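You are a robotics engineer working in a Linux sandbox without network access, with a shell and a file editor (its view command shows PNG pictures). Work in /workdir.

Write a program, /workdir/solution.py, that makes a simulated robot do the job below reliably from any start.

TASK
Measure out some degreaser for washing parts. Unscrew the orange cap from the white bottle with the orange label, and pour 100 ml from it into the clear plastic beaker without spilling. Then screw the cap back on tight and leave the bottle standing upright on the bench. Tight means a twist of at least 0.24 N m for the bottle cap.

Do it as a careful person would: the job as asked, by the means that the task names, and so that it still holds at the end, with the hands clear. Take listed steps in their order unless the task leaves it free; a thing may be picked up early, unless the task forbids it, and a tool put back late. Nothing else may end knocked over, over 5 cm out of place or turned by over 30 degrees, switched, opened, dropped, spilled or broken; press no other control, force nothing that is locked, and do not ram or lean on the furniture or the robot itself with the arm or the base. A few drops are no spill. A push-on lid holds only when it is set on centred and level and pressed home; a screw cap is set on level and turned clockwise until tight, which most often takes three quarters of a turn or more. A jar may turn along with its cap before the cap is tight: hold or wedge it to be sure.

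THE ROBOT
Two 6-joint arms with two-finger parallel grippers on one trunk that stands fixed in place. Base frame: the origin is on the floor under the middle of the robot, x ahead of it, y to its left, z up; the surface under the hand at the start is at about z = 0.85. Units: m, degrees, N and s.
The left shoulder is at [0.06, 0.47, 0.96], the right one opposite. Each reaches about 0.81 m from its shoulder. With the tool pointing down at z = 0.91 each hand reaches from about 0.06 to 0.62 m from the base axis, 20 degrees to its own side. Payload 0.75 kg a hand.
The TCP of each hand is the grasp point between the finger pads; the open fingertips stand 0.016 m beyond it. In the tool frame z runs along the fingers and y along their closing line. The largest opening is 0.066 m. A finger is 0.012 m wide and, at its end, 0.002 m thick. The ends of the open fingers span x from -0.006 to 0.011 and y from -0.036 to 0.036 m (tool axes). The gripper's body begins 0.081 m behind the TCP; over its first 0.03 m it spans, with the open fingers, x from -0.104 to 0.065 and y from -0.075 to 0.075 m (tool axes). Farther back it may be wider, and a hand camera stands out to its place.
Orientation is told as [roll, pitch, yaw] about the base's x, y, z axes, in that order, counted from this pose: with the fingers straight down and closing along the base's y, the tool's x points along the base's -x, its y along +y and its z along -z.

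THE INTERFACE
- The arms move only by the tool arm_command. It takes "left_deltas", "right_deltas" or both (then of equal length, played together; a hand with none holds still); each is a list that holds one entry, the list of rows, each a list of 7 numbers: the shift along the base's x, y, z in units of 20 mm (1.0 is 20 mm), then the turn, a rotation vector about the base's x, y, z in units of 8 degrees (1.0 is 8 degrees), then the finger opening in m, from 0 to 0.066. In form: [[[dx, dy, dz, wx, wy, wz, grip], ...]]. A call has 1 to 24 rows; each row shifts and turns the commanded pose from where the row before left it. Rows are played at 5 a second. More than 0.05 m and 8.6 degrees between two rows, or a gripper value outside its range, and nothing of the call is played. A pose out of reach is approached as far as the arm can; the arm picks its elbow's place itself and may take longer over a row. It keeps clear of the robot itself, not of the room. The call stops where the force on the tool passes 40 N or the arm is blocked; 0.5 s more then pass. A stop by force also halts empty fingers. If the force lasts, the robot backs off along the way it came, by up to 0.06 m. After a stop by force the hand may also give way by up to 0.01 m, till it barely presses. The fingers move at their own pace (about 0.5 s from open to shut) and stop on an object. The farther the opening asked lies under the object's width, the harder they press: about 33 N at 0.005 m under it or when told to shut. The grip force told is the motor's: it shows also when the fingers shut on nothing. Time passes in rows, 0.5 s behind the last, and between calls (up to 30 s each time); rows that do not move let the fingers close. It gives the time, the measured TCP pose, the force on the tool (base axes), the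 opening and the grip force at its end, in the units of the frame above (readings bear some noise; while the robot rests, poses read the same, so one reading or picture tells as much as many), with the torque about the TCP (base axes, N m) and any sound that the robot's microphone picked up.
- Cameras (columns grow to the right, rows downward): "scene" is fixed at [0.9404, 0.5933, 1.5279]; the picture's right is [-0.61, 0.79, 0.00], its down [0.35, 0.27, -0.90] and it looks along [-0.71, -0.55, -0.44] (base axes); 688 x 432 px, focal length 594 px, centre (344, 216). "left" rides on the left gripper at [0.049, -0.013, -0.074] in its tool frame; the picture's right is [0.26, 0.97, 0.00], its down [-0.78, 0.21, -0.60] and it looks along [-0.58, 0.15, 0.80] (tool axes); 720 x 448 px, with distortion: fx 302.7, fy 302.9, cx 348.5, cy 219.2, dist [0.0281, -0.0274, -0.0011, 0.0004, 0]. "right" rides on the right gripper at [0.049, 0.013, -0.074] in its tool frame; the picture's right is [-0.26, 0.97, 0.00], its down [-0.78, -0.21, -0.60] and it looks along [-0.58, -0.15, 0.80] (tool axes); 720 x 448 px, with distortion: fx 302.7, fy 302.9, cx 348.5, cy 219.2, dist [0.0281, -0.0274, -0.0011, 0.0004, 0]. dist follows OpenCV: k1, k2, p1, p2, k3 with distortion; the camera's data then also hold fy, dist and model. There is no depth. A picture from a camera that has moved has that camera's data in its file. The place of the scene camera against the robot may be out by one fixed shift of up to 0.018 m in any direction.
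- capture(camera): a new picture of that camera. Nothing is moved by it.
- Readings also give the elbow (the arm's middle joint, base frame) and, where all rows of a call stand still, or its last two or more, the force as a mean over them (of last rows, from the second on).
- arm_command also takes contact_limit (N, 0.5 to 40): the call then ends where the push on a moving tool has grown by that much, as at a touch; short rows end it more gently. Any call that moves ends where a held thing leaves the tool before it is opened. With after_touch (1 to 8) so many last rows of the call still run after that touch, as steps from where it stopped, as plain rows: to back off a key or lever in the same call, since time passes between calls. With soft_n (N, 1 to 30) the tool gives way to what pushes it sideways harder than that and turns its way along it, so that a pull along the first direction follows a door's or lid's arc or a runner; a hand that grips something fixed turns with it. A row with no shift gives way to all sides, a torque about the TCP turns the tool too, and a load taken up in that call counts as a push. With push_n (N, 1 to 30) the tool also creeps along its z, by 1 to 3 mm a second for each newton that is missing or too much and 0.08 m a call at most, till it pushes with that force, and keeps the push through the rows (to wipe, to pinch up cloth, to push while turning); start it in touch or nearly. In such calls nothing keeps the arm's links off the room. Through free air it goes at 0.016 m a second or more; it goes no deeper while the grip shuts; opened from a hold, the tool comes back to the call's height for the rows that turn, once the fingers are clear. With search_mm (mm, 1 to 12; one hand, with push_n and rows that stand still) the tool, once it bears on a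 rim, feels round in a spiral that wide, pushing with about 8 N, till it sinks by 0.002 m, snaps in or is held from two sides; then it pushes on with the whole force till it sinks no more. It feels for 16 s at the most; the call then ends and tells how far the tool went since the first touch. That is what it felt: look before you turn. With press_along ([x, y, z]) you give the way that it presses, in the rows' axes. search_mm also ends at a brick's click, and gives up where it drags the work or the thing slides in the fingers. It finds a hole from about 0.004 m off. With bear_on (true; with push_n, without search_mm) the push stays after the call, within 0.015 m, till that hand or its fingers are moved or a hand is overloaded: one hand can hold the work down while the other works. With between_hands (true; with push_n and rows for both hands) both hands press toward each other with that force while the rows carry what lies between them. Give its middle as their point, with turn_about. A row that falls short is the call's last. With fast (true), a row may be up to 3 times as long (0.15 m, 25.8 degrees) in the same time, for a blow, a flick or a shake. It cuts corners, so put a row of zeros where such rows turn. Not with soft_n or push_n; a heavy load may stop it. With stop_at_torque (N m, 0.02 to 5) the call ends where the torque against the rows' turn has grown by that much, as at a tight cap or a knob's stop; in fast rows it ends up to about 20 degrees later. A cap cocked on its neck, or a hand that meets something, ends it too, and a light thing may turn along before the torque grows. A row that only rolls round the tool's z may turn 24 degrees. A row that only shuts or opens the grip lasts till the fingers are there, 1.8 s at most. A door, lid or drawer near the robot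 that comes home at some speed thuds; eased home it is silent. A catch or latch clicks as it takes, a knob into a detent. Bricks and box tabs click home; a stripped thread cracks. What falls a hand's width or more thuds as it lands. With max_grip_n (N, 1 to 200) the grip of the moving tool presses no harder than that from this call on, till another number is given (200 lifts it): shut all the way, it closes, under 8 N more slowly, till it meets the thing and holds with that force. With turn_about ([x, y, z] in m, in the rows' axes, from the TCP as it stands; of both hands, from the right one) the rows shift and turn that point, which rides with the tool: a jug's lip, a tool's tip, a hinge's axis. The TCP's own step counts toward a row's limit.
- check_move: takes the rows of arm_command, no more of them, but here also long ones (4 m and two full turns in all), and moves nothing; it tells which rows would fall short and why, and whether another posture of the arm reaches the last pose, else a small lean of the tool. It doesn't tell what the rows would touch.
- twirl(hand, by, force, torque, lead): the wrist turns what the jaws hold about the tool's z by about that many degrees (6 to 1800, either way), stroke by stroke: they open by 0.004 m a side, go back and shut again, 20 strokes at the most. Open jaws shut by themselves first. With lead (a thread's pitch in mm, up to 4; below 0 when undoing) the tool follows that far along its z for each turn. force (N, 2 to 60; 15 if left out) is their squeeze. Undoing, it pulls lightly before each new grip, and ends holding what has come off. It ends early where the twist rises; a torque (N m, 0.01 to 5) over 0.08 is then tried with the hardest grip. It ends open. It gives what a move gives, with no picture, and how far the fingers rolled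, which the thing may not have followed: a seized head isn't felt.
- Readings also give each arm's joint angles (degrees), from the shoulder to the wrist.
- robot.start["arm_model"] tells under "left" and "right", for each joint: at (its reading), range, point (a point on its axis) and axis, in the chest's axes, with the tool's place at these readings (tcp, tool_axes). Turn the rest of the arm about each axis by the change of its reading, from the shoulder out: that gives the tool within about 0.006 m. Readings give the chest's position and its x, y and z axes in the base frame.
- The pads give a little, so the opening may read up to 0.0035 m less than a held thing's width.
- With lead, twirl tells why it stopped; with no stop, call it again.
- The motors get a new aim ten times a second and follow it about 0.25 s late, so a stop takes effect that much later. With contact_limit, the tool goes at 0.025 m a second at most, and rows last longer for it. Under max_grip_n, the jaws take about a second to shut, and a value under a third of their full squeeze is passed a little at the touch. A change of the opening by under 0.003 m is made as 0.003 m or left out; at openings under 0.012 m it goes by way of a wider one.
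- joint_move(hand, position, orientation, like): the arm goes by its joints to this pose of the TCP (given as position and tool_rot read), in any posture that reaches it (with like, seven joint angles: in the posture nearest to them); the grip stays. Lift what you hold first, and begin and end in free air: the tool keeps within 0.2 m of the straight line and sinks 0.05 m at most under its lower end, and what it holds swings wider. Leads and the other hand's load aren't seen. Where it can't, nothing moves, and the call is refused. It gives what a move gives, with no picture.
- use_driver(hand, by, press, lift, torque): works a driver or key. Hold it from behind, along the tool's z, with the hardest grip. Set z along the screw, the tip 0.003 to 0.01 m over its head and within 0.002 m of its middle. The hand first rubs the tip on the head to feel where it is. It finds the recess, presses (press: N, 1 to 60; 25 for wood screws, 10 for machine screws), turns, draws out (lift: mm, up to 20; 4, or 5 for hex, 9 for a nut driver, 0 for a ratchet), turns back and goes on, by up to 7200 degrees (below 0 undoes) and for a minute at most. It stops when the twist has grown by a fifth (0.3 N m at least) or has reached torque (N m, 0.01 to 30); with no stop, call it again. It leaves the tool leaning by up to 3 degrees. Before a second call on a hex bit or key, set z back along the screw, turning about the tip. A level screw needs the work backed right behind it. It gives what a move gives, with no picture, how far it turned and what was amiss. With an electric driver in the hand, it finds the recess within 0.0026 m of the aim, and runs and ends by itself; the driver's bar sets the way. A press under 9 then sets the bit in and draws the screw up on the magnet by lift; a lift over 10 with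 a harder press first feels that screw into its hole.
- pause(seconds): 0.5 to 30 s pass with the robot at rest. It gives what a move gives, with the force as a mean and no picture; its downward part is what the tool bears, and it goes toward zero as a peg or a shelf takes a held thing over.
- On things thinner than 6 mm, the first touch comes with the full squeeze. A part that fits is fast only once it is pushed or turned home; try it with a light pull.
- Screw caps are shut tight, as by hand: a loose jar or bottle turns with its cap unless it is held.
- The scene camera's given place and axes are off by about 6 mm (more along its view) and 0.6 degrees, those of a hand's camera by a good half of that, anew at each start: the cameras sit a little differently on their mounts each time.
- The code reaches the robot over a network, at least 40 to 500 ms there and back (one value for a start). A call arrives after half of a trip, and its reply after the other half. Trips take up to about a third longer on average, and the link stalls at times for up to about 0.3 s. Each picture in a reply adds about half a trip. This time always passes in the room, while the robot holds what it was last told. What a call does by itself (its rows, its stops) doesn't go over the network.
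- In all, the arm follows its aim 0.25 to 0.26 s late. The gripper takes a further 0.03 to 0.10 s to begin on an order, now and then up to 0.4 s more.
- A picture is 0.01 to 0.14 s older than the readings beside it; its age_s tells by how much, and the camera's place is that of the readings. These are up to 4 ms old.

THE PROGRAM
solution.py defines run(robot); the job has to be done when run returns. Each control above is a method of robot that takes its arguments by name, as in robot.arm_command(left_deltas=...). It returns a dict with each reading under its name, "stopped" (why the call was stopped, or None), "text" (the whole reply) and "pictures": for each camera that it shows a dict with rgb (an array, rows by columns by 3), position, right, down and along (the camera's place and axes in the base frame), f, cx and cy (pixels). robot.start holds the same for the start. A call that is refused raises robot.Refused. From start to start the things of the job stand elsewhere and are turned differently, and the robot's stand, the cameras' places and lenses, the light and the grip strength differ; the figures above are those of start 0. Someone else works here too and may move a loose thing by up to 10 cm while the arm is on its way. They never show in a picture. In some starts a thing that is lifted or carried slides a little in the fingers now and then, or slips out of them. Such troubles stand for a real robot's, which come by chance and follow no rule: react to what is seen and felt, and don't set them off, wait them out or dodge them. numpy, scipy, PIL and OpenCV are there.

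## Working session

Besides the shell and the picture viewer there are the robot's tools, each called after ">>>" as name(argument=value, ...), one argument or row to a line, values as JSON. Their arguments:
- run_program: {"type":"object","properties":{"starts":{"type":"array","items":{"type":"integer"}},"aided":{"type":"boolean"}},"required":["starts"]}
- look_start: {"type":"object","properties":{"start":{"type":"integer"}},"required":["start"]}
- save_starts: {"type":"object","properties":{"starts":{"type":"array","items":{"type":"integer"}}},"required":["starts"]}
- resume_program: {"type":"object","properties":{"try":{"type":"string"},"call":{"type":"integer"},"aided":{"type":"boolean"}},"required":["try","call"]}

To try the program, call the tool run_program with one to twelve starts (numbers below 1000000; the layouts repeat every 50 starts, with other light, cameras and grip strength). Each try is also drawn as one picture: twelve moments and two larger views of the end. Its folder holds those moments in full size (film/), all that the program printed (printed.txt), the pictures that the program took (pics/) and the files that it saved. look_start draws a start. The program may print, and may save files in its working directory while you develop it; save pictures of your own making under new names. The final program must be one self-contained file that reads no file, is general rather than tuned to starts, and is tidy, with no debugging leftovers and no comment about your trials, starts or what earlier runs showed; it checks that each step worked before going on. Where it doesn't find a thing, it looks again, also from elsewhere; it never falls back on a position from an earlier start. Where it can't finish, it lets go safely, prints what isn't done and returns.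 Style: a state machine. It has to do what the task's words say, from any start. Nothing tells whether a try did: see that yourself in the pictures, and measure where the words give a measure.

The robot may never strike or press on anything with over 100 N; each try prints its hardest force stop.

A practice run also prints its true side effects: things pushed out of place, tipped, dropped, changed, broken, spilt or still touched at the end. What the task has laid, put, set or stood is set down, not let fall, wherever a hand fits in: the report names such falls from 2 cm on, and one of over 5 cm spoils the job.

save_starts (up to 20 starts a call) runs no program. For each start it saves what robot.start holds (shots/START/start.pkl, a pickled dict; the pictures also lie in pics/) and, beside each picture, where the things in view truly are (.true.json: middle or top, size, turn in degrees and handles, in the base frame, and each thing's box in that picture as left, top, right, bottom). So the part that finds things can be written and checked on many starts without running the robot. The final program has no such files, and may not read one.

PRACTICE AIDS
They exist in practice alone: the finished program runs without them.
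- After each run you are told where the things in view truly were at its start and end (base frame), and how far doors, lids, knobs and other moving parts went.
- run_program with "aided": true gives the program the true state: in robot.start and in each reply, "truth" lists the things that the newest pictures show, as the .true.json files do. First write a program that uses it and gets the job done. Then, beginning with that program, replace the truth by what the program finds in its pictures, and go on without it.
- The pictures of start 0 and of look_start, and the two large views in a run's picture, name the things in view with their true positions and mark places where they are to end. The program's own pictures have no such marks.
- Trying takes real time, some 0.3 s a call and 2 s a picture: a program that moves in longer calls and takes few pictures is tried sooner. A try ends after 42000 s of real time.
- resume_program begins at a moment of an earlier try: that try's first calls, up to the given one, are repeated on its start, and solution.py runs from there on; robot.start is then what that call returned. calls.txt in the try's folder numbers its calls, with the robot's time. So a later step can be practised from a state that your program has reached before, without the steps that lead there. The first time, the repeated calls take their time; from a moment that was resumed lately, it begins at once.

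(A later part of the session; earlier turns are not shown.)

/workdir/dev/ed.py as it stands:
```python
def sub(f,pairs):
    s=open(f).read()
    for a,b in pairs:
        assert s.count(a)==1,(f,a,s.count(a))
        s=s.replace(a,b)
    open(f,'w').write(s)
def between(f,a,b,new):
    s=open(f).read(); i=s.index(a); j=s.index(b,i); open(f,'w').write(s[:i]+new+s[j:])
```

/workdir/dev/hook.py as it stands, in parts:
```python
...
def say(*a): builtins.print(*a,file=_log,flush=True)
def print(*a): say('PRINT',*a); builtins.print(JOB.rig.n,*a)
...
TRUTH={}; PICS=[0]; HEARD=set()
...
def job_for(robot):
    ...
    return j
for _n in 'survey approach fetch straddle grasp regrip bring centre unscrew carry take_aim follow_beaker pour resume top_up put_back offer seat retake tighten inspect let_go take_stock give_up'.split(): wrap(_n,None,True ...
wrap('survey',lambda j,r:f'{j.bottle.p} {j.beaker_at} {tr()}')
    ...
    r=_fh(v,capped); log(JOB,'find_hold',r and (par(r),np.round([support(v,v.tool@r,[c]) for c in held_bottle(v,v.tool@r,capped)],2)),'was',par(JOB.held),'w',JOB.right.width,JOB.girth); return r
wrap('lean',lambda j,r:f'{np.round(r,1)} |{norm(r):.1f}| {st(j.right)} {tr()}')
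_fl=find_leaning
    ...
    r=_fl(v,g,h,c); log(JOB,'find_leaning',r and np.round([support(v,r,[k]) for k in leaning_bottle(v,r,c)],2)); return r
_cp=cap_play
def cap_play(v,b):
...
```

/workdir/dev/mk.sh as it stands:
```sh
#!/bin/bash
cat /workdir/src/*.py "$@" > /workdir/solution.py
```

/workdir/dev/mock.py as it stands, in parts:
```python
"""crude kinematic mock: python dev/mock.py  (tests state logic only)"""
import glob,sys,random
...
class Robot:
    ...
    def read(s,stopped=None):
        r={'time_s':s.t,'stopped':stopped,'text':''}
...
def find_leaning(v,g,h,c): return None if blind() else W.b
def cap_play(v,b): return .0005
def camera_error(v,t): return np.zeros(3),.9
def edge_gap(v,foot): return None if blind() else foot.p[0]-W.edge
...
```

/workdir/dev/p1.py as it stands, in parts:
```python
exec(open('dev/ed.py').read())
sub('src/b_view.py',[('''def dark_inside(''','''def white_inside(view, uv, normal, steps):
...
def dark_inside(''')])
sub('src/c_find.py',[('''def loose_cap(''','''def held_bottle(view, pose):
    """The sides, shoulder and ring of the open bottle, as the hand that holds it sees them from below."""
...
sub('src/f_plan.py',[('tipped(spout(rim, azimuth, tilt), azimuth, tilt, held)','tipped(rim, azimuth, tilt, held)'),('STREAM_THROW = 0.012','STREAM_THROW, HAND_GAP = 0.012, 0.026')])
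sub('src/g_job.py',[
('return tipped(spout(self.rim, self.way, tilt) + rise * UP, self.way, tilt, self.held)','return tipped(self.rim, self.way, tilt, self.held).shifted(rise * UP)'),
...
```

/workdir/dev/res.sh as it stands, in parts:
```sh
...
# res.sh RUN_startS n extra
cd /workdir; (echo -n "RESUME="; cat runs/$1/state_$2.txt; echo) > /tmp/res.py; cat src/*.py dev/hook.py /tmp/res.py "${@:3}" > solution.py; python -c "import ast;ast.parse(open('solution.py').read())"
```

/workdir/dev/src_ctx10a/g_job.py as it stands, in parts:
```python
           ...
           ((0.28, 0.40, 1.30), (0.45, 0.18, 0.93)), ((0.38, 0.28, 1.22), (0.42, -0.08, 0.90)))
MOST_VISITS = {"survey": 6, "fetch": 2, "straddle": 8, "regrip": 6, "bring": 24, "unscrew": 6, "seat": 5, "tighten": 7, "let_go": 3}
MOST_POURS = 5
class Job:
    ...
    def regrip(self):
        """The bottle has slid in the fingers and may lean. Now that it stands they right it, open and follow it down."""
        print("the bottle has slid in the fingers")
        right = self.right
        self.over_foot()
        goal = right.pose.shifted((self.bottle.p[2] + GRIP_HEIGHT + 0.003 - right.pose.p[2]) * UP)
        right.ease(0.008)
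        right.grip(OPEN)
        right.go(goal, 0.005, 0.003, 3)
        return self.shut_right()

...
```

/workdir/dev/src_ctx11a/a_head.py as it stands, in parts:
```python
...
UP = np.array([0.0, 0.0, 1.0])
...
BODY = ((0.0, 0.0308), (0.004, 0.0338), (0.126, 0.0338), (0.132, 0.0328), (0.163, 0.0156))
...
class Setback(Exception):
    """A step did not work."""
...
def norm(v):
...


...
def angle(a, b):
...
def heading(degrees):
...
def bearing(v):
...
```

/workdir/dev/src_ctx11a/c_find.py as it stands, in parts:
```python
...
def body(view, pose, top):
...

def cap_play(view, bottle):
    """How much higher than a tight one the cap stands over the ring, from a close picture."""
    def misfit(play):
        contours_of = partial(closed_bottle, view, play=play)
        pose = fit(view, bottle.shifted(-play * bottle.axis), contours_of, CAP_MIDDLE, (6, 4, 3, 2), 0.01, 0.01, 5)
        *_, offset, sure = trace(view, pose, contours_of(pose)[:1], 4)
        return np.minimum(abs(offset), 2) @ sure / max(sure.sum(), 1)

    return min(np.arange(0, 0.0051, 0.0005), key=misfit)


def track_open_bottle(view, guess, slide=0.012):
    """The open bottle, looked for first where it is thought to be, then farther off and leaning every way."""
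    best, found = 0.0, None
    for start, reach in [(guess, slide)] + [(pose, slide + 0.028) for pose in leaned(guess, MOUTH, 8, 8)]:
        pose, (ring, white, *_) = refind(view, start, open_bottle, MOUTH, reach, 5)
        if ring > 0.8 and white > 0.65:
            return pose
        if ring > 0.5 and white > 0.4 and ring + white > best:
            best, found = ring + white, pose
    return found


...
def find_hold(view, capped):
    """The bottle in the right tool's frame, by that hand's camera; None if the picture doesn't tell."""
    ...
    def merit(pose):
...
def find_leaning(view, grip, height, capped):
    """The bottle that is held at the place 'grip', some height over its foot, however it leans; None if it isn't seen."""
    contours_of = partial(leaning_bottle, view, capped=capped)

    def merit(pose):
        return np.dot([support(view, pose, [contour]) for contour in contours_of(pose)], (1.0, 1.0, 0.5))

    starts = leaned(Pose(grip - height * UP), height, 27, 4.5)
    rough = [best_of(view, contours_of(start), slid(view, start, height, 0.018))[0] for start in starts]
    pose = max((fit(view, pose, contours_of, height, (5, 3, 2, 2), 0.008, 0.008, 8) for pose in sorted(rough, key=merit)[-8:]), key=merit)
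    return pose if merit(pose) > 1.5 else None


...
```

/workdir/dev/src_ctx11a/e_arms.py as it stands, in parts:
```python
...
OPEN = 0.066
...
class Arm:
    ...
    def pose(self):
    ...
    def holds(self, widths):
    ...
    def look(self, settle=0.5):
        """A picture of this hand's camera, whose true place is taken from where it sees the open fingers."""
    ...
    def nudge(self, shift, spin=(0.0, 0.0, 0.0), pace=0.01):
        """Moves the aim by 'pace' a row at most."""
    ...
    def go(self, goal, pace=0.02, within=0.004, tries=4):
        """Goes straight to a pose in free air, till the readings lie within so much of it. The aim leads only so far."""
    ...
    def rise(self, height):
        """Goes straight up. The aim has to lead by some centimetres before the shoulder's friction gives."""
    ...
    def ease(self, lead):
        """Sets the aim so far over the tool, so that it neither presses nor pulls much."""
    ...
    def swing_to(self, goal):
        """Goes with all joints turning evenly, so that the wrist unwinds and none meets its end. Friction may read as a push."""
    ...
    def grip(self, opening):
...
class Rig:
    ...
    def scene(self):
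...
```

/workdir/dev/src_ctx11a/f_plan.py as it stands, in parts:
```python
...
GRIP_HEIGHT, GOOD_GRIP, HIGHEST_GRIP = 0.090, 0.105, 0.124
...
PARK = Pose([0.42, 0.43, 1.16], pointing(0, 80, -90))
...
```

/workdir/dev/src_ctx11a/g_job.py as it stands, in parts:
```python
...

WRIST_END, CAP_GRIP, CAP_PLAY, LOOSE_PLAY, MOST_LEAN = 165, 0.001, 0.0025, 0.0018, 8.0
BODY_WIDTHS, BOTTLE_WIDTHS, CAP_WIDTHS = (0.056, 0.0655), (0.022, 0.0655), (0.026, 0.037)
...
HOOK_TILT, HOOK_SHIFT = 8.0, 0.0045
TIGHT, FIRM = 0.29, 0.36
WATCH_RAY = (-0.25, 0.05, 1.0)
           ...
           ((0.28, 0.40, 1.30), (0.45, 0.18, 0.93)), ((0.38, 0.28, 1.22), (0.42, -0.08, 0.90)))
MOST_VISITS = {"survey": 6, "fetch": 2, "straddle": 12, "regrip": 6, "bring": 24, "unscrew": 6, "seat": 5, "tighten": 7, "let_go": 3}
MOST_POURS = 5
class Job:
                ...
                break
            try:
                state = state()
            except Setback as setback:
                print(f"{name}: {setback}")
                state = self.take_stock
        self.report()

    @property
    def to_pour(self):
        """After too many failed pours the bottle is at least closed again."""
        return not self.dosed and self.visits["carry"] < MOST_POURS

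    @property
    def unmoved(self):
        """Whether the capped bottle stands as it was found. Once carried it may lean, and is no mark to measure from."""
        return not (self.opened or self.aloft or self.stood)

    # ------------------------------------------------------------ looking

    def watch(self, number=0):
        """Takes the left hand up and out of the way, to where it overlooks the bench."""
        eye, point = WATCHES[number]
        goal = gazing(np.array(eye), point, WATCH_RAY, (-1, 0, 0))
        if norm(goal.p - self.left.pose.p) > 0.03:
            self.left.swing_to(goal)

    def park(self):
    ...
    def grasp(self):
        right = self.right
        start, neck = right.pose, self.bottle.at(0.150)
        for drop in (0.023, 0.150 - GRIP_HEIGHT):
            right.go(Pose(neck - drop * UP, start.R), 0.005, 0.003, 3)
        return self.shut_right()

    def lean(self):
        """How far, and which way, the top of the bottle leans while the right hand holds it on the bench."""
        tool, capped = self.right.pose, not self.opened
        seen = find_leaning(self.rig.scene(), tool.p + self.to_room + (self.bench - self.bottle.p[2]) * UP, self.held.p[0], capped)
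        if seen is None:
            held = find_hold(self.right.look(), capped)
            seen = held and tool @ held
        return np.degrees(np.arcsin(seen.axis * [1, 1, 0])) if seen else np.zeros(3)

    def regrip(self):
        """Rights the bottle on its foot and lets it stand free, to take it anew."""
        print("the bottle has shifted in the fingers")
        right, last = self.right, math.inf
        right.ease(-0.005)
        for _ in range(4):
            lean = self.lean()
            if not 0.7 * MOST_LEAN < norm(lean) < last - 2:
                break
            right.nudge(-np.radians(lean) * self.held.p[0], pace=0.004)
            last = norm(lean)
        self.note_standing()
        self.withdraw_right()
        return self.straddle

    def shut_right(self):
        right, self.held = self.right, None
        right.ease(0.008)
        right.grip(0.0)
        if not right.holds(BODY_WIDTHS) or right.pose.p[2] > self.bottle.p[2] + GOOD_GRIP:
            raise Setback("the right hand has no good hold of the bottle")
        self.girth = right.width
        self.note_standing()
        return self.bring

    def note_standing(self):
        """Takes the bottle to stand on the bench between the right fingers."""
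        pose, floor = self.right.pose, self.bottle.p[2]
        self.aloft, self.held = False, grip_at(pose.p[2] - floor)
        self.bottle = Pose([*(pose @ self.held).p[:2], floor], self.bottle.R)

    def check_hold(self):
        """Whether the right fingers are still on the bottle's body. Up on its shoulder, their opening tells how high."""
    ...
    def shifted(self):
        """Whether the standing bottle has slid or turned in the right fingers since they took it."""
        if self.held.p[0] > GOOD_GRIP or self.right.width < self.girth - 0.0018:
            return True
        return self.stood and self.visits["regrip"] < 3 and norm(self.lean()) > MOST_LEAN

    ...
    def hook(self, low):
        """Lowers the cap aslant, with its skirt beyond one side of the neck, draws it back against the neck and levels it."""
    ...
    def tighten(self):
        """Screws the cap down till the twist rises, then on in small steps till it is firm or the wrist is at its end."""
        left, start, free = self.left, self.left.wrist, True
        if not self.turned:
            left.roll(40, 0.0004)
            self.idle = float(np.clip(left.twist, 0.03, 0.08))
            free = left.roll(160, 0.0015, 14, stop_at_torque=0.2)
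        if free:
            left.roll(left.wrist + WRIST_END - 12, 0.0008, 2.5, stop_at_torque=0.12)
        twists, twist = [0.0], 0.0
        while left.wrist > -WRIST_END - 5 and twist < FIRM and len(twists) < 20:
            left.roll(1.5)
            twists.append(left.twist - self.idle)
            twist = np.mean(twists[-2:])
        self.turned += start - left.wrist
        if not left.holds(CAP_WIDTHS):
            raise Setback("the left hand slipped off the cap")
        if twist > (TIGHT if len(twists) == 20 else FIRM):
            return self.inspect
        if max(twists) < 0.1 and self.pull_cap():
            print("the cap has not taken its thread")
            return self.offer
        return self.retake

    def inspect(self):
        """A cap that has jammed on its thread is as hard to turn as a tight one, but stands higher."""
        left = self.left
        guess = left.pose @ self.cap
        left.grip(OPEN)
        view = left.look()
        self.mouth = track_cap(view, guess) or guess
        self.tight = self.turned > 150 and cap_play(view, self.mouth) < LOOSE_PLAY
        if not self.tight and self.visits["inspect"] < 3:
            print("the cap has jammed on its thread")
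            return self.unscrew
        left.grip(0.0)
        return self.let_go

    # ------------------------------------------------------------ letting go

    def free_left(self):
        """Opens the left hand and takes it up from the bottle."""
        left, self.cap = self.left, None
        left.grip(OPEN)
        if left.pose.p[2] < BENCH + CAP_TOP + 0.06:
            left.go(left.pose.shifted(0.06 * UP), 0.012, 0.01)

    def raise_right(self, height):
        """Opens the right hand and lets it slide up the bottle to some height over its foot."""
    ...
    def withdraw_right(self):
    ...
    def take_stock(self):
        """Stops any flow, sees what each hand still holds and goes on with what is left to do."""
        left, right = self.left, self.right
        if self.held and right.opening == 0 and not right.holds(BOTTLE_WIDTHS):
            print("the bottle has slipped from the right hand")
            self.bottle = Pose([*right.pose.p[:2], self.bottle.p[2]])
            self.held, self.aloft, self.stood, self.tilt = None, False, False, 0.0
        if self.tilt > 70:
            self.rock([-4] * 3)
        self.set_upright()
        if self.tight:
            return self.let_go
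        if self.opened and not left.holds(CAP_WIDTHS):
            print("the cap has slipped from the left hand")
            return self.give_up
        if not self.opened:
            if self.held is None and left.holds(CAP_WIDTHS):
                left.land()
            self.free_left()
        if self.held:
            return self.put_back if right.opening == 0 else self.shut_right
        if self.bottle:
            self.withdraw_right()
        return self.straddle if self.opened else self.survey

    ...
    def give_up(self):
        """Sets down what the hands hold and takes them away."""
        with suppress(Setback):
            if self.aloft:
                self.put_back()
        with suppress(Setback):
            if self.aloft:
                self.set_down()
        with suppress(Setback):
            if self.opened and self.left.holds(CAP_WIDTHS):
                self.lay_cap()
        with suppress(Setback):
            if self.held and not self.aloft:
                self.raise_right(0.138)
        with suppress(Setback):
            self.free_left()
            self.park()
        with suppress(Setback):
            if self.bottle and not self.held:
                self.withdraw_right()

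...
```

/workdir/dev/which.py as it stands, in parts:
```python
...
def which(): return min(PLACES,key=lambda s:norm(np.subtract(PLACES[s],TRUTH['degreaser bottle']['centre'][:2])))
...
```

```bash
cd /workdir && cat > /tmp/p.py <<'EOF'
exec(open('dev/ed.py').read())
g='src/g_job.py'
between(g,"    def lean(self):","    def note_standing(self):",'''    def lean(self):
        """How far the top of the bottle leans away from the right hand that holds it on the bench."""
        tool, capped = self.right.pose, not self.opened
        seen = find_leaning(self.rig.scene(), tool.p + self.to_room + (self.bench - self.bottle.p[2]) * UP, self.held.p[0], capped)
        if seen is None:
            held = find_hold(self.right.look(), capped)
            seen = held and tool @ held
        return 90 - angle(seen.axis, heading(bearing(tool.axis))) if seen else 0.0

    def straighten(self):
        """Moves the right hand till the bottle stands over its foot. False if the foot slides along instead."""
        right, last = self.right, math.inf
        for _ in range(4):
            lean = self.lean()
            if not 0.6 * MOST_LEAN < abs(lean) < last - 2:
                break
            right.nudge(-math.radians(lean) * self.held.p[0] * heading(bearing(right.pose.axis)), pace=0.004)
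            last = abs(lean)
        return abs(lean) < MOST_LEAN

    def regrip(self):
        """The fingers right the standing bottle, open and follow it down. Taken upward, they would lift it even when open."""
        print("the bottle has shifted in the fingers")
        right = self.right
        right.ease(-0.005)
        straight = self.straighten()
        right.ease(0.008)
        right.grip(OPEN)
        if not straight:
            self.straighten()
        right.go(right.pose.shifted(min(self.bottle.p[2] + GRIP_HEIGHT + 0.003 - right.pose.p[2], 0) * UP), 0.005, 0.003, 3)
        return self.shut_right

    def shut_right(self):
        right, self.held = self.right, None
        right.ease(0.008)
        right.grip(0.0)
        if not right.holds(BODY_WIDTHS):
            raise Setback("the right hand has no good hold of the bottle")
        self.girth = right.width
        self.note_standing()
        return self.bring

''')
sub(g,[("        return self.shut_right()\n","        return self.shut_right\n"),
("norm(self.lean()) > MOST_LEAN","abs(self.lean()) > MOST_LEAN"),
("WRIST_END, CAP_GRIP, CAP_PLAY, LOOSE_PLAY, MOST_LEAN = 165, 0.001, 0.0025, 0.0018, 8.0","WRIST_END, CAP_GRIP, CAP_PLAY, MOST_LEAN = 165, 0.001, 0.0025, 8.0"),
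("TIGHT, FIRM = 0.29, 0.36","TIGHT, FIRM, LEAST_TURN = 0.29, 0.36, 200"),
('''            return self.inspect
''','''            self.tight = self.turned > LEAST_TURN
            if not self.tight and self.visits["seat"] < 3:
                print("the cap has jammed on its thread")
                return self.unscrew
            return self.let_go
'''),
('"straddle": 12, "regrip": 6,','"straddle": 8, "regrip": 6,'),
])
between(g,"    def inspect(self):","    # ------------------------------------------------------------ letting go","")
between('src/c_find.py',"def cap_play(","def track_open_bottle(","")
sub('src/c_find.py',[("return pose if merit(pose) > 1.5 else None","return pose if merit(pose) > 1.8 else None")])
sub('dev/mock.py',[("def cap_play(v,b): return .0005\n","")])
h='dev/hook.py'
s=open(h).read(); s=s[:s.index("_cp=cap_play")]; s=s.replace("tighten inspect let_go","tighten let_go shut_right").replace("{np.round(r,1)} |{norm(r):.1f}|","{r:.1f}"); open(h,'w').write(s)
EOF
python /tmp/p.py; grep -n "trace(" src/*.py; grep -n "shut_right" src/g_job.py; dev/mk.sh; timeout 500 python dev/t40.py 2 2>&1 | tail -28
```

```text
src/b_view.py:186:def trace(view, pose, contours, reach):
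src/b_view.py:204:    *_, offset, sure = trace(view, pose, contours, 3)
src/b_view.py:216:        points, normal, target, _, sure = trace(view, pose, contours_of(pose), reach)
209:        return self.shut_right
242:        return self.shut_right
244:    def shut_right(self):
773:            return self.put_back if right.opening == 0 else self.shut_right
056_start26/pics/060_scene.png cap  t=3.0 true=3 got=5.8 err=6.4 sup=[1.   0.89 0.88] off=[-1. -5.  3.]
050_start25/pics/069_scene.png cap  t=4.7 true=1 got=5.4 err=5.2 sup=[1.   0.78 0.78] off=[ 4. -7.  8.]
053_start9/pics/051_scene.png cap  t=3.0 true=2 got=2.7 err=3.2 sup=[0.94 0.88 0.77] off=[ 1. -6.  1.]
051_start5/pics/064_scene.png cap  t=4.1 true=2 got=3.0 err=3.1 sup=[0.97 0.91 0.9 ] off=[ 13. -12.   9.]
050_start5/pics/077_scene.png cap  t=5.7 true=1 got=2.4 err=2.9 sup=[0.96 0.92 0.92] off=[ 13. -12.   8.]
056_start5/pics/205_scene.png open t=3.9 true=0 got=2.9 err=2.9 sup=[1.   0.9  0.96] off=[ 11. -11.   6.]
053_start13/pics/062_scene.png cap  t=5.0 true=3 got=3.5 err=2.8 sup=[1.   0.78 0.81] off=[ 7. -0. 10.]
056_start13/pics/072_scene.png cap  t=4.6 true=15 got=15.2 err=2.7 sup=[1.   0.91 0.9 ] off=[ 8. -0. 13.]
056_start32/pics/294_scene.png open t=3.9 true=0 got=2.6 err=2.6 sup=[0.88 0.89 0.84] off=[-2. -1.  2.]
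053_start54/pics/047_scene.png cap  t=5.0 true=1 got=2.3 err=2.5 sup=[0.99 0.71 0.81] off=[ 5. -3.  8.]
056_start31/pics/058_scene.png cap  t=6.4 true=2 got=2.7 err=2.5 sup=[0.94 0.62 0.9 ] off=[ 3. -4.  6.]
056_start13/pics/107_scene.png cap  t=4.5 true=15 got=15.2 err=2.4 sup=[1.   0.87 0.79] off=[ 8. -1. 12.]
053_start5/pics/063_scene.png cap  t=4.0 true=2 got=3.8 err=2.4 sup=[0.97 0.92 0.96] off=[ 13. -13.   9.]
049_start54/pics/055_scene.png cap  t=8.0 true=0 got=2.1 err=2.4 sup=[0.99 0.69 0.77] off=[ 5. -5.  7.]
049_start57/pics/239_scene.png open t=4.0 true=2 got=4.3 err=2.3 sup=[0.98 0.68 0.91] off=[-1. -2.  9.]
056_start13/pics/090_scene.png cap  t=6.2 true=15 got=15.2 err=2.2 sup=[1.   0.89 0.79] off=[ 8. -0. 12.]
052_start4/pics/089_scene.png cap  t=5.7 true=1 got=2.1 err=2.2 sup=[0.9  0.84 0.78] off=[ 7. -6.  8.]
052_start4/pics/077_scene.png cap  t=6.5 true=1 got=2.7 err=2.0 sup=[0.87 0.75 0.81] off=[ 4. -6.  8.]
049_start63/pics/248_scene.png open t=4.7 true=2 got=3.8 err=1.8 sup=[1.   0.93 0.98] off=[-2.  3.  6.]
052_start2/pics/059_scene.png cap  t=7.7 true=0 got=1.7 err=1.7 sup=[1.   0.88 1.  ] off=[1. 2. 6.]
056_start30/pics/063_scene.png cap  t=4.3 true=2 got=2.4 err=1.7 sup=[1.   0.89 0.99] off=[  7. -16.   7.]
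052_start4/pics/057_scene.png cap  t=5.6 true=0 got=1.7 err=1.7 sup=[0.84 0.79 0.96] off=[ 0. -9.  6.]
056_start80/pics/220_scene.png open t=3.5 true=0 got=1.7 err=1.7 sup=[1.   0.85 0.  ] off=[  1. -12.   0.]
049_start65/pics/252_scene.png open t=3.7 true=0 got=1.6 err=1.6 sup=[0.98 0.85 0.59] off=[ 8. -3.  6.]
[0.8 1.9 2.7 3. ]
```

```bash
cd /workdir && cat > /tmp/p.py <<'EOF'
exec(open('dev/ed.py').read())
g='src/g_job.py'
sub(g,[('''        if self.held:
            return self.put_back if right.opening == 0 else self.shut_right
''','''        if self.held and right.opening == 0:
            return self.put_back
        if self.astride and right.opening == OPEN:
            return self.shut_right
'''),
('''    # ------------------------------------------------------------ looking
''','''    @property
    def astride(self):
        """Whether the right fingers are round the bottle's body. Even open they rub on it, enough to lift it."""
        grip = self.bottle and self.right.pose.p - self.bottle.p
        return grip is not None and norm(grip[:2]) < 0.03 and grip[2] < BODY[2][0]

    # ------------------------------------------------------------ looking
'''),
('''"""The fingers right the standing bottle, open and follow it down. Taken upward, they would lift it even when open."""''','''"""The bottle has slid in the fingers and may lean. Now that it stands they right it, open and follow it down."""'''),
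('''            if self.held and not self.aloft:
                self.raise_right(0.138)
''','''            if self.held and not self.aloft:
                self.right.grip(OPEN)
'''),
('''            if self.bottle and not self.held:
                self.withdraw_right()''','''            if self.bottle and not (self.aloft or self.astride):
                self.withdraw_right()'''),
('''"""Sets down what the hands hold and takes them away."""''','''"""Sets down what the hands hold, opens them and takes them away as far as the bottle stays put."""'''),
])
EOF
python /tmp/p.py; grep -l "slipped\|not in the" runs/*/printed.txt | head -20; ls -d runs/*_start* | sed 's/.*start//' | sort -n | uniq | tr '\n' ' '
```

```text
runs/044_start1/printed.txt
runs/044_start29/printed.txt
runs/044_start8/printed.txt
runs/049_start2/printed.txt
0 1 2 3 4 5 6 7 8 9 10 11 12 13 14 15 16 17 18 19 20 21 22 23 24 25 26 27 28 29 30 31 32 33 34 35 36 37 38 39 54 55 57 58 63 65 72 80 # Notes (dev)
```

```bash
cd /workdir && cat > dev/e18.py <<'EOF'
def rel(j):
    t=TRUTH; b=np.array(t['degreaser bottle']['centre']); f=heading(bearing(j.right.pose.axis))
    return f"true tilt={t['degreaser bottle']['tilt']} z={b[2]} centre along={(b-j.right.pose.p)@f*1000:.0f} h={(j.right.pose.p[2]-.85)*1000:.0f} w={j.right.width}"
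def run(robot):
    j=job_for(robot); R=j.right; s=which()
    drags={13:[(.03,-.04),(.035,.035)],16:[(.03,.03),(.03,-.04)],5:[(.035,-.04),(.03,.04)],9:[(.035,.04),(.035,-.045)],2:[(.035,.045),(.035,-.05)],8:[(.035,.04),(.03,.045)],26:[(.035,.04),(.038,-.055)],4:[(.035,.035),(.035,.04)]}[s]
    def drag(up,d):
        R.grip(OPEN)
        if up: R.rise(up)
        R.grip(0.0); R.ease(-.015)
        R.nudge(d*heading(bearing(R.pose.axis)),pace=.006)
        j.check_hold(); j.note_standing(); j.rig.scene(); say('DRAGGED',up,d,rel(j)); j.stood=True
    real_shut=j.shut_right
    def centre():
        del j.centre
        drag(*drags[0]); return j.bring
    def carry():
        j.left.swing_to(PARK); j.dosed=True
        drag(*drags[1]); return j.bring
    def shut_right():
        r=real_shut(); j.rig.scene(); say('SHUT',rel(j)); return r
    j.centre,j.carry,j.shut_right=centre,carry,shut_right
    j.run()
EOF
dev/mk.sh dev/hook.py dev/which.py dev/e18.py
```

```text
(no output)
```

>>> run_program(
  starts=[13,16,55,9,2,8,26,4],
  aided=true,
)

```text
start 13: the program ran to its end; ended at 309 s after 202 calls; force stops 0; side effects: none; picture: runs/058_start13/film.png
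truly, at the start (base frame, m): degreaser bottle middle [0.549, 0.072, 0.944], turned -97.0 degrees; wash beaker middle [0.447, -0.133, 0.895], turned 76.0 degrees; bottle cap middle [0.549, 0.072, 1.033], turned -97.0 degrees
truly, at the end (base frame, m): degreaser bottle middle [0.394, 0.16, 0.944], turned -66.0 degrees; wash beaker middle [0.447, -0.133, 0.895], turned 76.0 degrees; bottle cap middle [0.394, 0.16, 1.034], turned 6.0 degrees; yellow harness brake connector middle [0.649, 0.189, 0.865], turned -60.0 degrees; test lead plug middle [0.641, 0.566, 0.855], turned 96.0 degrees; green harness display connector middle [0.67, 0.201, 0.876], turned -59.0 degrees; yellow-ringed harness brake connector middle [0.657, 0.228, 0.864], turned -121.0 degrees; wiring harness middle [0.645, 0.239, 0.857], turned 163.0 degrees; harness branch middle [0.679, 0.249, 0.869]; harness main connector middle [0.694, 0.188, 0.856], turned 56.0 degrees; right brake handle middle [0.713, 0.106, 0.862], turned to -0.0 degrees (shut 0.0, open 22.0); harness branch middle [0.682, 0.244, 0.865]; harness cable middle [0.69, 0.219, 0.859]; harness branch middle [0.683, 0.247, 0.858]; harness branch middle [0.689, 0.24, 0.859]
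truly, parts that move: left brake handle turns from 0 (shut) to 22 (open) degrees: -0 at the start, -0 to -0 on the way, -0 at the end; right brake handle turns from 0 (shut) to 22 (open) degrees: -0 at the start, -0 to -0 on the way, -0 at the end
71 the bottle has shifted in the fingers
121 the bottle has shifted in the fingers
202 Done: about 0 ml poured, cap tight, bottle standing

start 16: the program ran to its end; ended at 340 s after 185 calls; force stops 0; side effects: none; picture: runs/058_start16/film.png
truly, at the start (base frame, m): degreaser bottle middle [0.405, 0.064, 0.944], turned 111.0 degrees; wash beaker middle [0.334, -0.157, 0.895], turned 106.0 degrees; bottle cap middle [0.405, 0.064, 1.033], turned 111.0 degrees; yellow harness brake connector middle [0.599, 0.139, 0.865], turned -60.0 degrees; green harness display connector middle [0.62, 0.151, 0.876], turned -59.0 degrees; yellow-ringed harness brake connector middle [0.607, 0.178, 0.864], turned -121.0 degrees; wiring harness middle [0.595, 0.189, 0.857], turned 163.0 degrees
truly, at the end (base frame, m): degreaser bottle middle [0.364, 0.11, 0.944], turned 119.0 degrees; wash beaker middle [0.334, -0.157, 0.895], turned 106.0 degrees; bottle cap middle [0.364, 0.11, 1.034], turned -175.0 degrees; green harness display connector middle [0.62, 0.151, 0.876], turned -59.0 degrees; right brake handle middle [0.663, 0.055, 0.862], turned to -0.0 degrees (shut 0.0, open 22.0); harness branch middle [0.629, 0.199, 0.869]; harness cable middle [0.64, 0.168, 0.859]; left brake handle middle [0.683, -0.063, 0.862], turned to -0.0 degrees (shut 0.0, open 22.0); brake lever lead middle [0.699, 0.008, 0.855]; chainring middle [0.747, 0.34, 0.86], turned 95.0 degrees; left brake lever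 middle [0.702, 0.002, 0.865], turned -90.0 degrees
truly, parts that move: left brake handle turns from 0 (shut) to 22 (open) degrees: -0 at the start, -0 to -0 on the way, -0 at the end; right brake handle turns from 0 (shut) to 22 (open) degrees: -0 at the start, -0 to -0 on the way, -0 at the end; right barrel adjuster turns from 0 (shut) to 1800 (open) degrees: 0 at the start, 0 to 0 on the way, 0 at the end
58 the bottle has shifted in the fingers
112 the bottle has shifted in the fingers
185 Done: about 0 ml poured, cap tight, bottle standing

start 55: the program ran to its end; ended at 293 s after 179 calls; force stops 0; side effects: none; picture: runs/058_start55/film.png
truly, at the start (base frame, m): degreaser bottle middle [0.38, 0.169, 0.944], turned 26.0 degrees; wash beaker middle [0.361, 0.015, 0.895], turned 126.0 degrees; bottle cap middle [0.38, 0.169, 1.033], turned 26.0 degrees; microfibre cloth middle [0.43, -0.512, 0.853], its own corners [[0.32, -0.417, 0.854], [0.335, -0.619, 0.853], [0.539, -0.607, 0.855], [0.526, -0.402, 0.856]], 100% lying open; wiring harness middle [0.595, 0.289, 0.857], turned 163.0 degrees; yellow-ringed harness brake connector middle [0.607, 0.278, 0.864], turned -121.0 degrees; nail brush middle [0.57, -0.37, 0.867], turned -5.0 degrees; blue-ringed harness throttle connector middle [0.609, 0.253, 0.868], turned -80.0 degrees; yellow harness brake connector middle [0.599, 0.239, 0.865], turned -60.0 degrees; green harness display connector middle [0.62, 0.251, 0.876], turned -59.0 degrees; harness branch middle [0.629, 0.299, 0.869]; harness branch middle [0.632, 0.294, 0.865]; harness branch middle [0.633, 0.297, 0.858]; sponge middle [0.53, -0.68, 0.866]; harness cable middle [0.64, 0.269, 0.859]; lock ring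 middle [0.6, -0.28, 0.9], turned -90.0 degrees
truly, at the end (base frame, m): degreaser bottle middle [0.338, 0.159, 0.944], turned 28.0 degrees; wash beaker middle [0.361, 0.015, 0.895], turned 126.0 degrees; bottle cap middle [0.338, 0.159, 1.034], turned 99.0 degrees; wiring harness middle [0.595, 0.289, 0.857], turned 163.0 degrees; yellow-ringed harness brake connector middle [0.607, 0.278, 0.864], turned -121.0 degrees; green harness display connector middle [0.62, 0.251, 0.876], turned -59.0 degrees; yellow harness brake connector middle [0.599, 0.239, 0.865], turned -60.0 degrees; test lead plug middle [0.591, 0.616, 0.855], turned 96.0 degrees; harness cable middle [0.64, 0.269, 0.859]
truly, parts that move: left brake handle turns from 0 (shut) to 22 (open) degrees: -0 at the start, -0 to -0 on the way, -0 at the end; right brake handle turns from 0 (shut) to 22 (open) degrees: -0 at the start, -0 to -0 on the way, -0 at the end; right barrel adjuster turns from 0 (shut) to 1800 (open) degrees: 0 at the start, 0 to 0 on the way, 0 at the end
67 the bottle has shifted in the fingers
115 the bottle has shifted in the fingers
179 Done: about 0 ml poured, cap tight, bottle standing

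start 9: the program ran to its end; ended at 281 s after 175 calls; force stops 0; side effects: none; picture: runs/058_start9/film.png
truly, at the start (base frame, m): degreaser bottle middle [0.425, 0.138, 0.944], turned -125.0 degrees; wash beaker middle [0.539, -0.21, 0.895], turned 43.0 degrees; bottle cap middle [0.425, 0.138, 1.033], turned -125.0 degrees; microfibre cloth middle [0.48, -0.512, 0.853], its own corners [[0.37, -0.417, 0.854], [0.385, -0.619, 0.853], [0.589, -0.607, 0.855], [0.576, -0.402, 0.856]], 100% lying open; nail brush middle [0.62, -0.37, 0.867], turned -5.0 degrees
truly, at the end (base frame, m): degreaser bottle middle [0.395, 0.126, 0.944], turned -128.0 degrees; wash beaker middle [0.539, -0.21, 0.895], turned 43.0 degrees; bottle cap middle [0.395, 0.126, 1.034], turned -66.0 degrees; wiring harness middle [0.645, 0.289, 0.857], turned 163.0 degrees; yellow-ringed harness brake connector middle [0.657, 0.278, 0.864], turned -121.0 degrees; harness branch middle [0.679, 0.299, 0.869]; green harness display connector middle [0.67, 0.251, 0.876], turned -59.0 degrees; harness branch middle [0.682, 0.294, 0.865]; yellow harness brake connector middle [0.649, 0.239, 0.865], turned -60.0 degrees; test lead plug middle [0.641, 0.616, 0.855], turned 96.0 degrees; harness branch middle [0.683, 0.297, 0.858]; harness branch middle [0.689, 0.29, 0.859]; harness cable middle [0.69, 0.269, 0.859]; right brake handle middle [0.713, 0.156, 0.862], turned to -0.0 degrees (shut 0.0, open 22.0); left brake handle middle [0.733, 0.038, 0.862], turned to -0.0 degrees (shut 0.0, open 22.0); harness main connector middle [0.694, 0.238, 0.856], turned 56.0 degrees
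truly, parts that move: right brake handle turns from 0 (shut) to 22 (open) degrees: -0 at the start, -0 to -0 on the way, -0 at the end; left brake handle turns from 0 (shut) to 22 (open) degrees: -0 at the start, -0 to -0 on the way, -0 at the end
61 the bottle has shifted in the fingers
111 the bottle has shifted in the fingers
175 Done: about 0 ml poured, cap tight, bottle standing

start 2: the program ran to its end; ended at 324 s after 168 calls; force stops 0; side effects: none; picture: runs/058_start2/film.png
truly, at the start (base frame, m): degreaser bottle middle [0.408, 0.056, 0.944], turned -26.0 degrees; wash beaker middle [0.473, -0.075, 0.895], turned -170.0 degrees; bottle cap middle [0.408, 0.056, 1.033], turned -26.0 degrees; yellow harness brake connector middle [0.599, 0.189, 0.865], turned -60.0 degrees; blue-ringed harness throttle connector middle [0.609, 0.203, 0.868], turned -80.0 degrees; green harness display connector middle [0.62, 0.201, 0.876], turned -59.0 degrees; yellow-ringed harness brake connector middle [0.607, 0.228, 0.864], turned -121.0 degrees; wiring harness middle [0.595, 0.239, 0.857], turned 163.0 degrees; harness branch middle [0.629, 0.249, 0.869]; harness branch middle [0.632, 0.244, 0.865]; harness branch middle [0.633, 0.247, 0.858]; harness cable middle [0.64, 0.218, 0.859]
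truly, at the end (base frame, m): degreaser bottle middle [0.382, 0.147, 0.944], turned 8.0 degrees; wash beaker middle [0.473, -0.075, 0.895], turned -170.0 degrees; bottle cap middle [0.382, 0.147, 1.034], turned 74.0 degrees; right brake handle middle [0.663, 0.105, 0.862], turned to -0.0 degrees (shut 0.0, open 22.0); harness branch middle [0.629, 0.249, 0.869]; harness cable middle [0.64, 0.218, 0.859]; left brake handle middle [0.683, -0.013, 0.862], turned to -0.0 degrees (shut 0.0, open 22.0); brake lever lead middle [0.699, 0.058, 0.855]; left brake lever middle [0.702, 0.052, 0.865], turned -90.0 degrees; chainring middle [0.747, 0.39, 0.86], turned 95.0 degrees; left brake plug middle [0.718, 0.076, 0.854], turned 26.0 degrees; right brake lever middle [0.725, 0.13, 0.865], turned -90.0 degrees
truly, parts that move: left brake handle turns from 0 (shut) to 22 (open) degrees: -0 at the start, -0 to -0 on the way, -0 at the end; right brake handle turns from 0 (shut) to 22 (open) degrees: -0 at the start, -0 to -0 on the way, -0 at the end
58 the bottle has shifted in the fingers
110 the bottle has shifted in the fingers
168 Done: about 0 ml poured, cap tight, bottle standing

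start 8: the program ran to its end; ended at 257 s after 165 calls; force stops 0; side effects: none; picture: runs/058_start8/film.png
truly, at the start (base frame, m): degreaser bottle middle [0.487, -0.032, 0.944], turned -137.0 degrees; wash beaker middle [0.399, -0.227, 0.895], turned 59.0 degrees; bottle cap middle [0.487, -0.032, 1.033], turned -137.0 degrees; test lead plug middle [0.541, 0.516, 0.855], turned 96.0 degrees; lock ring middle [0.55, -0.38, 0.9], turned -90.0 degrees
truly, at the end (base frame, m): degreaser bottle middle [0.375, 0.154, 0.944], turned -103.0 degrees; wash beaker middle [0.399, -0.227, 0.895], turned 59.0 degrees; bottle cap middle [0.375, 0.154, 1.034], turned -43.0 degrees; yellow harness brake connector middle [0.549, 0.139, 0.865], turned -60.0 degrees; blue-ringed harness throttle connector middle [0.559, 0.153, 0.868], turned -80.0 degrees; harness cable middle [0.59, 0.168, 0.859]; right brake handle middle [0.613, 0.055, 0.862], turned to -0.0 degrees (shut 0.0, open 22.0); brake lever lead middle [0.649, 0.008, 0.855]; left brake lever middle [0.652, 0.002, 0.865], turned -90.0 degrees; left brake handle middle [0.633, -0.062, 0.862], turned to -0.0 degrees (shut 0.0, open 22.0); left brake plug middle [0.668, 0.026, 0.854], turned 26.0 degrees; chainring middle [0.697, 0.34, 0.86], turned 95.0 degrees; brake lever lead middle [0.693, 0.072, 0.855]; left barrel adjuster middle [0.702, 0.012, 0.865], turned to 0.0 degrees (shut 0.0, open 1800.0)
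truly, parts that move: left brake handle turns from 0 (shut) to 22 (open) degrees: -0 at the start, -0 to -0 on the way, -0 at the end; left barrel adjuster turns from 0 (shut) to 1800 (open) degrees: 0 at the start, 0 to 0 on the way, 0 at the end; right brake handle turns from 0 (shut) to 22 (open) degrees: -0 at the start, -0 to -0 on the way, -0 at the end
57 the bottle has shifted in the fingers
98 the bottle has shifted in the fingers
165 Done: about 0 ml poured, cap tight, bottle standing

start 26: the program ran to its end; ended at 247 s after 180 calls; force stops 0; side effects: degreaser is still touched; picture: runs/058_start26/film.png
truly, at the start (base frame, m): degreaser bottle middle [0.442, 0.093, 0.944], turned -6.0 degrees; wash beaker middle [0.577, -0.163, 0.895], turned 133.0 degrees; bottle cap middle [0.442, 0.093, 1.033], turned -6.0 degrees
truly, at the end (base frame, m): degreaser bottle middle [0.419, 0.201, 0.961], turned -1.0 degrees; wash beaker middle [0.577, -0.163, 0.895], turned 133.0 degrees; bottle cap middle [0.416, 0.2, 1.05], turned 8.0 degrees; yellow harness brake connector middle [0.649, 0.189, 0.865], turned -60.0 degrees; wiring harness middle [0.645, 0.239, 0.857], turned 163.0 degrees; blue-ringed harness throttle connector middle [0.659, 0.203, 0.868], turned -80.0 degrees; yellow-ringed harness brake connector middle [0.657, 0.228, 0.864], turned -121.0 degrees; green harness display connector middle [0.67, 0.201, 0.876], turned -59.0 degrees; harness branch middle [0.679, 0.249, 0.869]; harness branch middle [0.682, 0.244, 0.865]; harness branch middle [0.683, 0.247, 0.858]; harness cable middle [0.69, 0.219, 0.859]; harness branch middle [0.689, 0.24, 0.859]; harness main connector middle [0.694, 0.188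, 0.856], turned 56.0 degrees; right brake handle middle [0.713, 0.106, 0.862], turned to -0.0 degrees (shut 0.0, open 22.0); right brake lever middle [0.775, 0.13, 0.865], turned -90.0 degrees
truly, parts that move: left brake handle turns from 0 (shut) to 22 (open) degrees: -0 at the start, -0 to -0 on the way, -0 at the end; right brake handle turns from 0 (shut) to 22 (open) degrees: -0 at the start, -0 to -0 on the way, -0 at the end; right barrel adjuster turns from 0 (shut) to 1800 (open) degrees: 0 at the start, 0 to 0 on the way, 0 at the end
108 carry: the right hand does not rise
157 let_go: the right hand does not rise
166 let_go: the right hand does not rise
175 let_go: the right hand does not rise
180 Not done: the bottle was not seen standing free

start 4: the program ran to its end; ended at 237 s after 146 calls; force stops 0; side effects: none; picture: runs/058_start4/film.png
truly, at the start (base frame, m): degreaser bottle middle [0.351, 0.096, 0.944], turned 88.0 degrees; wash beaker middle [0.319, -0.14, 0.895], turned 11.0 degrees; bottle cap middle [0.351, 0.096, 1.033], turned 88.0 degrees; microfibre cloth middle [0.38, -0.612, 0.853], its own corners [[0.27, -0.517, 0.854], [0.285, -0.719, 0.853], [0.489, -0.707, 0.855], [0.476, -0.502, 0.856]], 100% lying open; nail brush middle [0.52, -0.47, 0.867], turned -5.0 degrees; lock ring middle [0.55, -0.38, 0.9], turned -90.0 degrees; yellow harness brake connector middle [0.549, 0.139, 0.865], turned -60.0 degrees; blue-ringed harness throttle connector middle [0.559, 0.153, 0.868], turned -80.0 degrees; yellow-ringed harness brake connector middle [0.557, 0.178, 0.864], turned -121.0 degrees; green harness display connector middle [0.57, 0.151, 0.876], turned -59.0 degrees; wiring harness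 middle [0.545, 0.189, 0.857], turned 163.0 degrees; harness branch middle [0.579, 0.199, 0.869]; harness branch middle [0.582, 0.194, 0.865]; harness branch middle [0.583, 0.197, 0.858]; harness branch middle [0.589, 0.19, 0.859]; harness cable middle [0.59, 0.169, 0.859]
truly, at the end (base frame, m): degreaser bottle middle [0.352, 0.102, 0.944], turned 82.0 degrees; wash beaker middle [0.319, -0.14, 0.895], turned 11.0 degrees; bottle cap middle [0.352, 0.102, 1.034], turned 142.0 degrees; yellow harness brake connector middle [0.549, 0.139, 0.865], turned -60.0 degrees; green harness display connector middle [0.57, 0.151, 0.876], turned -59.0 degrees; yellow-ringed harness brake connector middle [0.557, 0.178, 0.864], turned -121.0 degrees; wiring harness middle [0.545, 0.189, 0.857], turned 163.0 degrees; right brake handle middle [0.613, 0.056, 0.862], turned to -0.0 degrees (shut 0.0, open 22.0); harness main connector middle [0.594, 0.138, 0.856], turned 56.0 degrees; harness branch middle [0.579, 0.199, 0.869]; harness cable middle [0.59, 0.169, 0.859]; harness branch middle [0.582, 0.194, 0.865]; harness branch middle [0.583, 0.197, 0.858]; harness branch middle [0.589, 0.19, 0.859]; left brake handle middle [0.633, -0.062, 0.862], turned to -0.0 degrees (shut 0.0, open 22.0); chainring middle [0.697, 0.34, 0.86], turned 95.0 degrees
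truly, parts that move: right brake handle turns from 0 (shut) to 22 (open) degrees: -0 at the start, -0 to -0 on the way, -0 at the end; left brake handle turns from 0 (shut) to 22 (open) degrees: -0 at the start, -0 to -0 on the way, -0 at the end
42 the bottle has shifted in the fingers
92 the bottle has shifted in the fingers
146 Done: about 0 ml poured, cap tight, bottle standing
```

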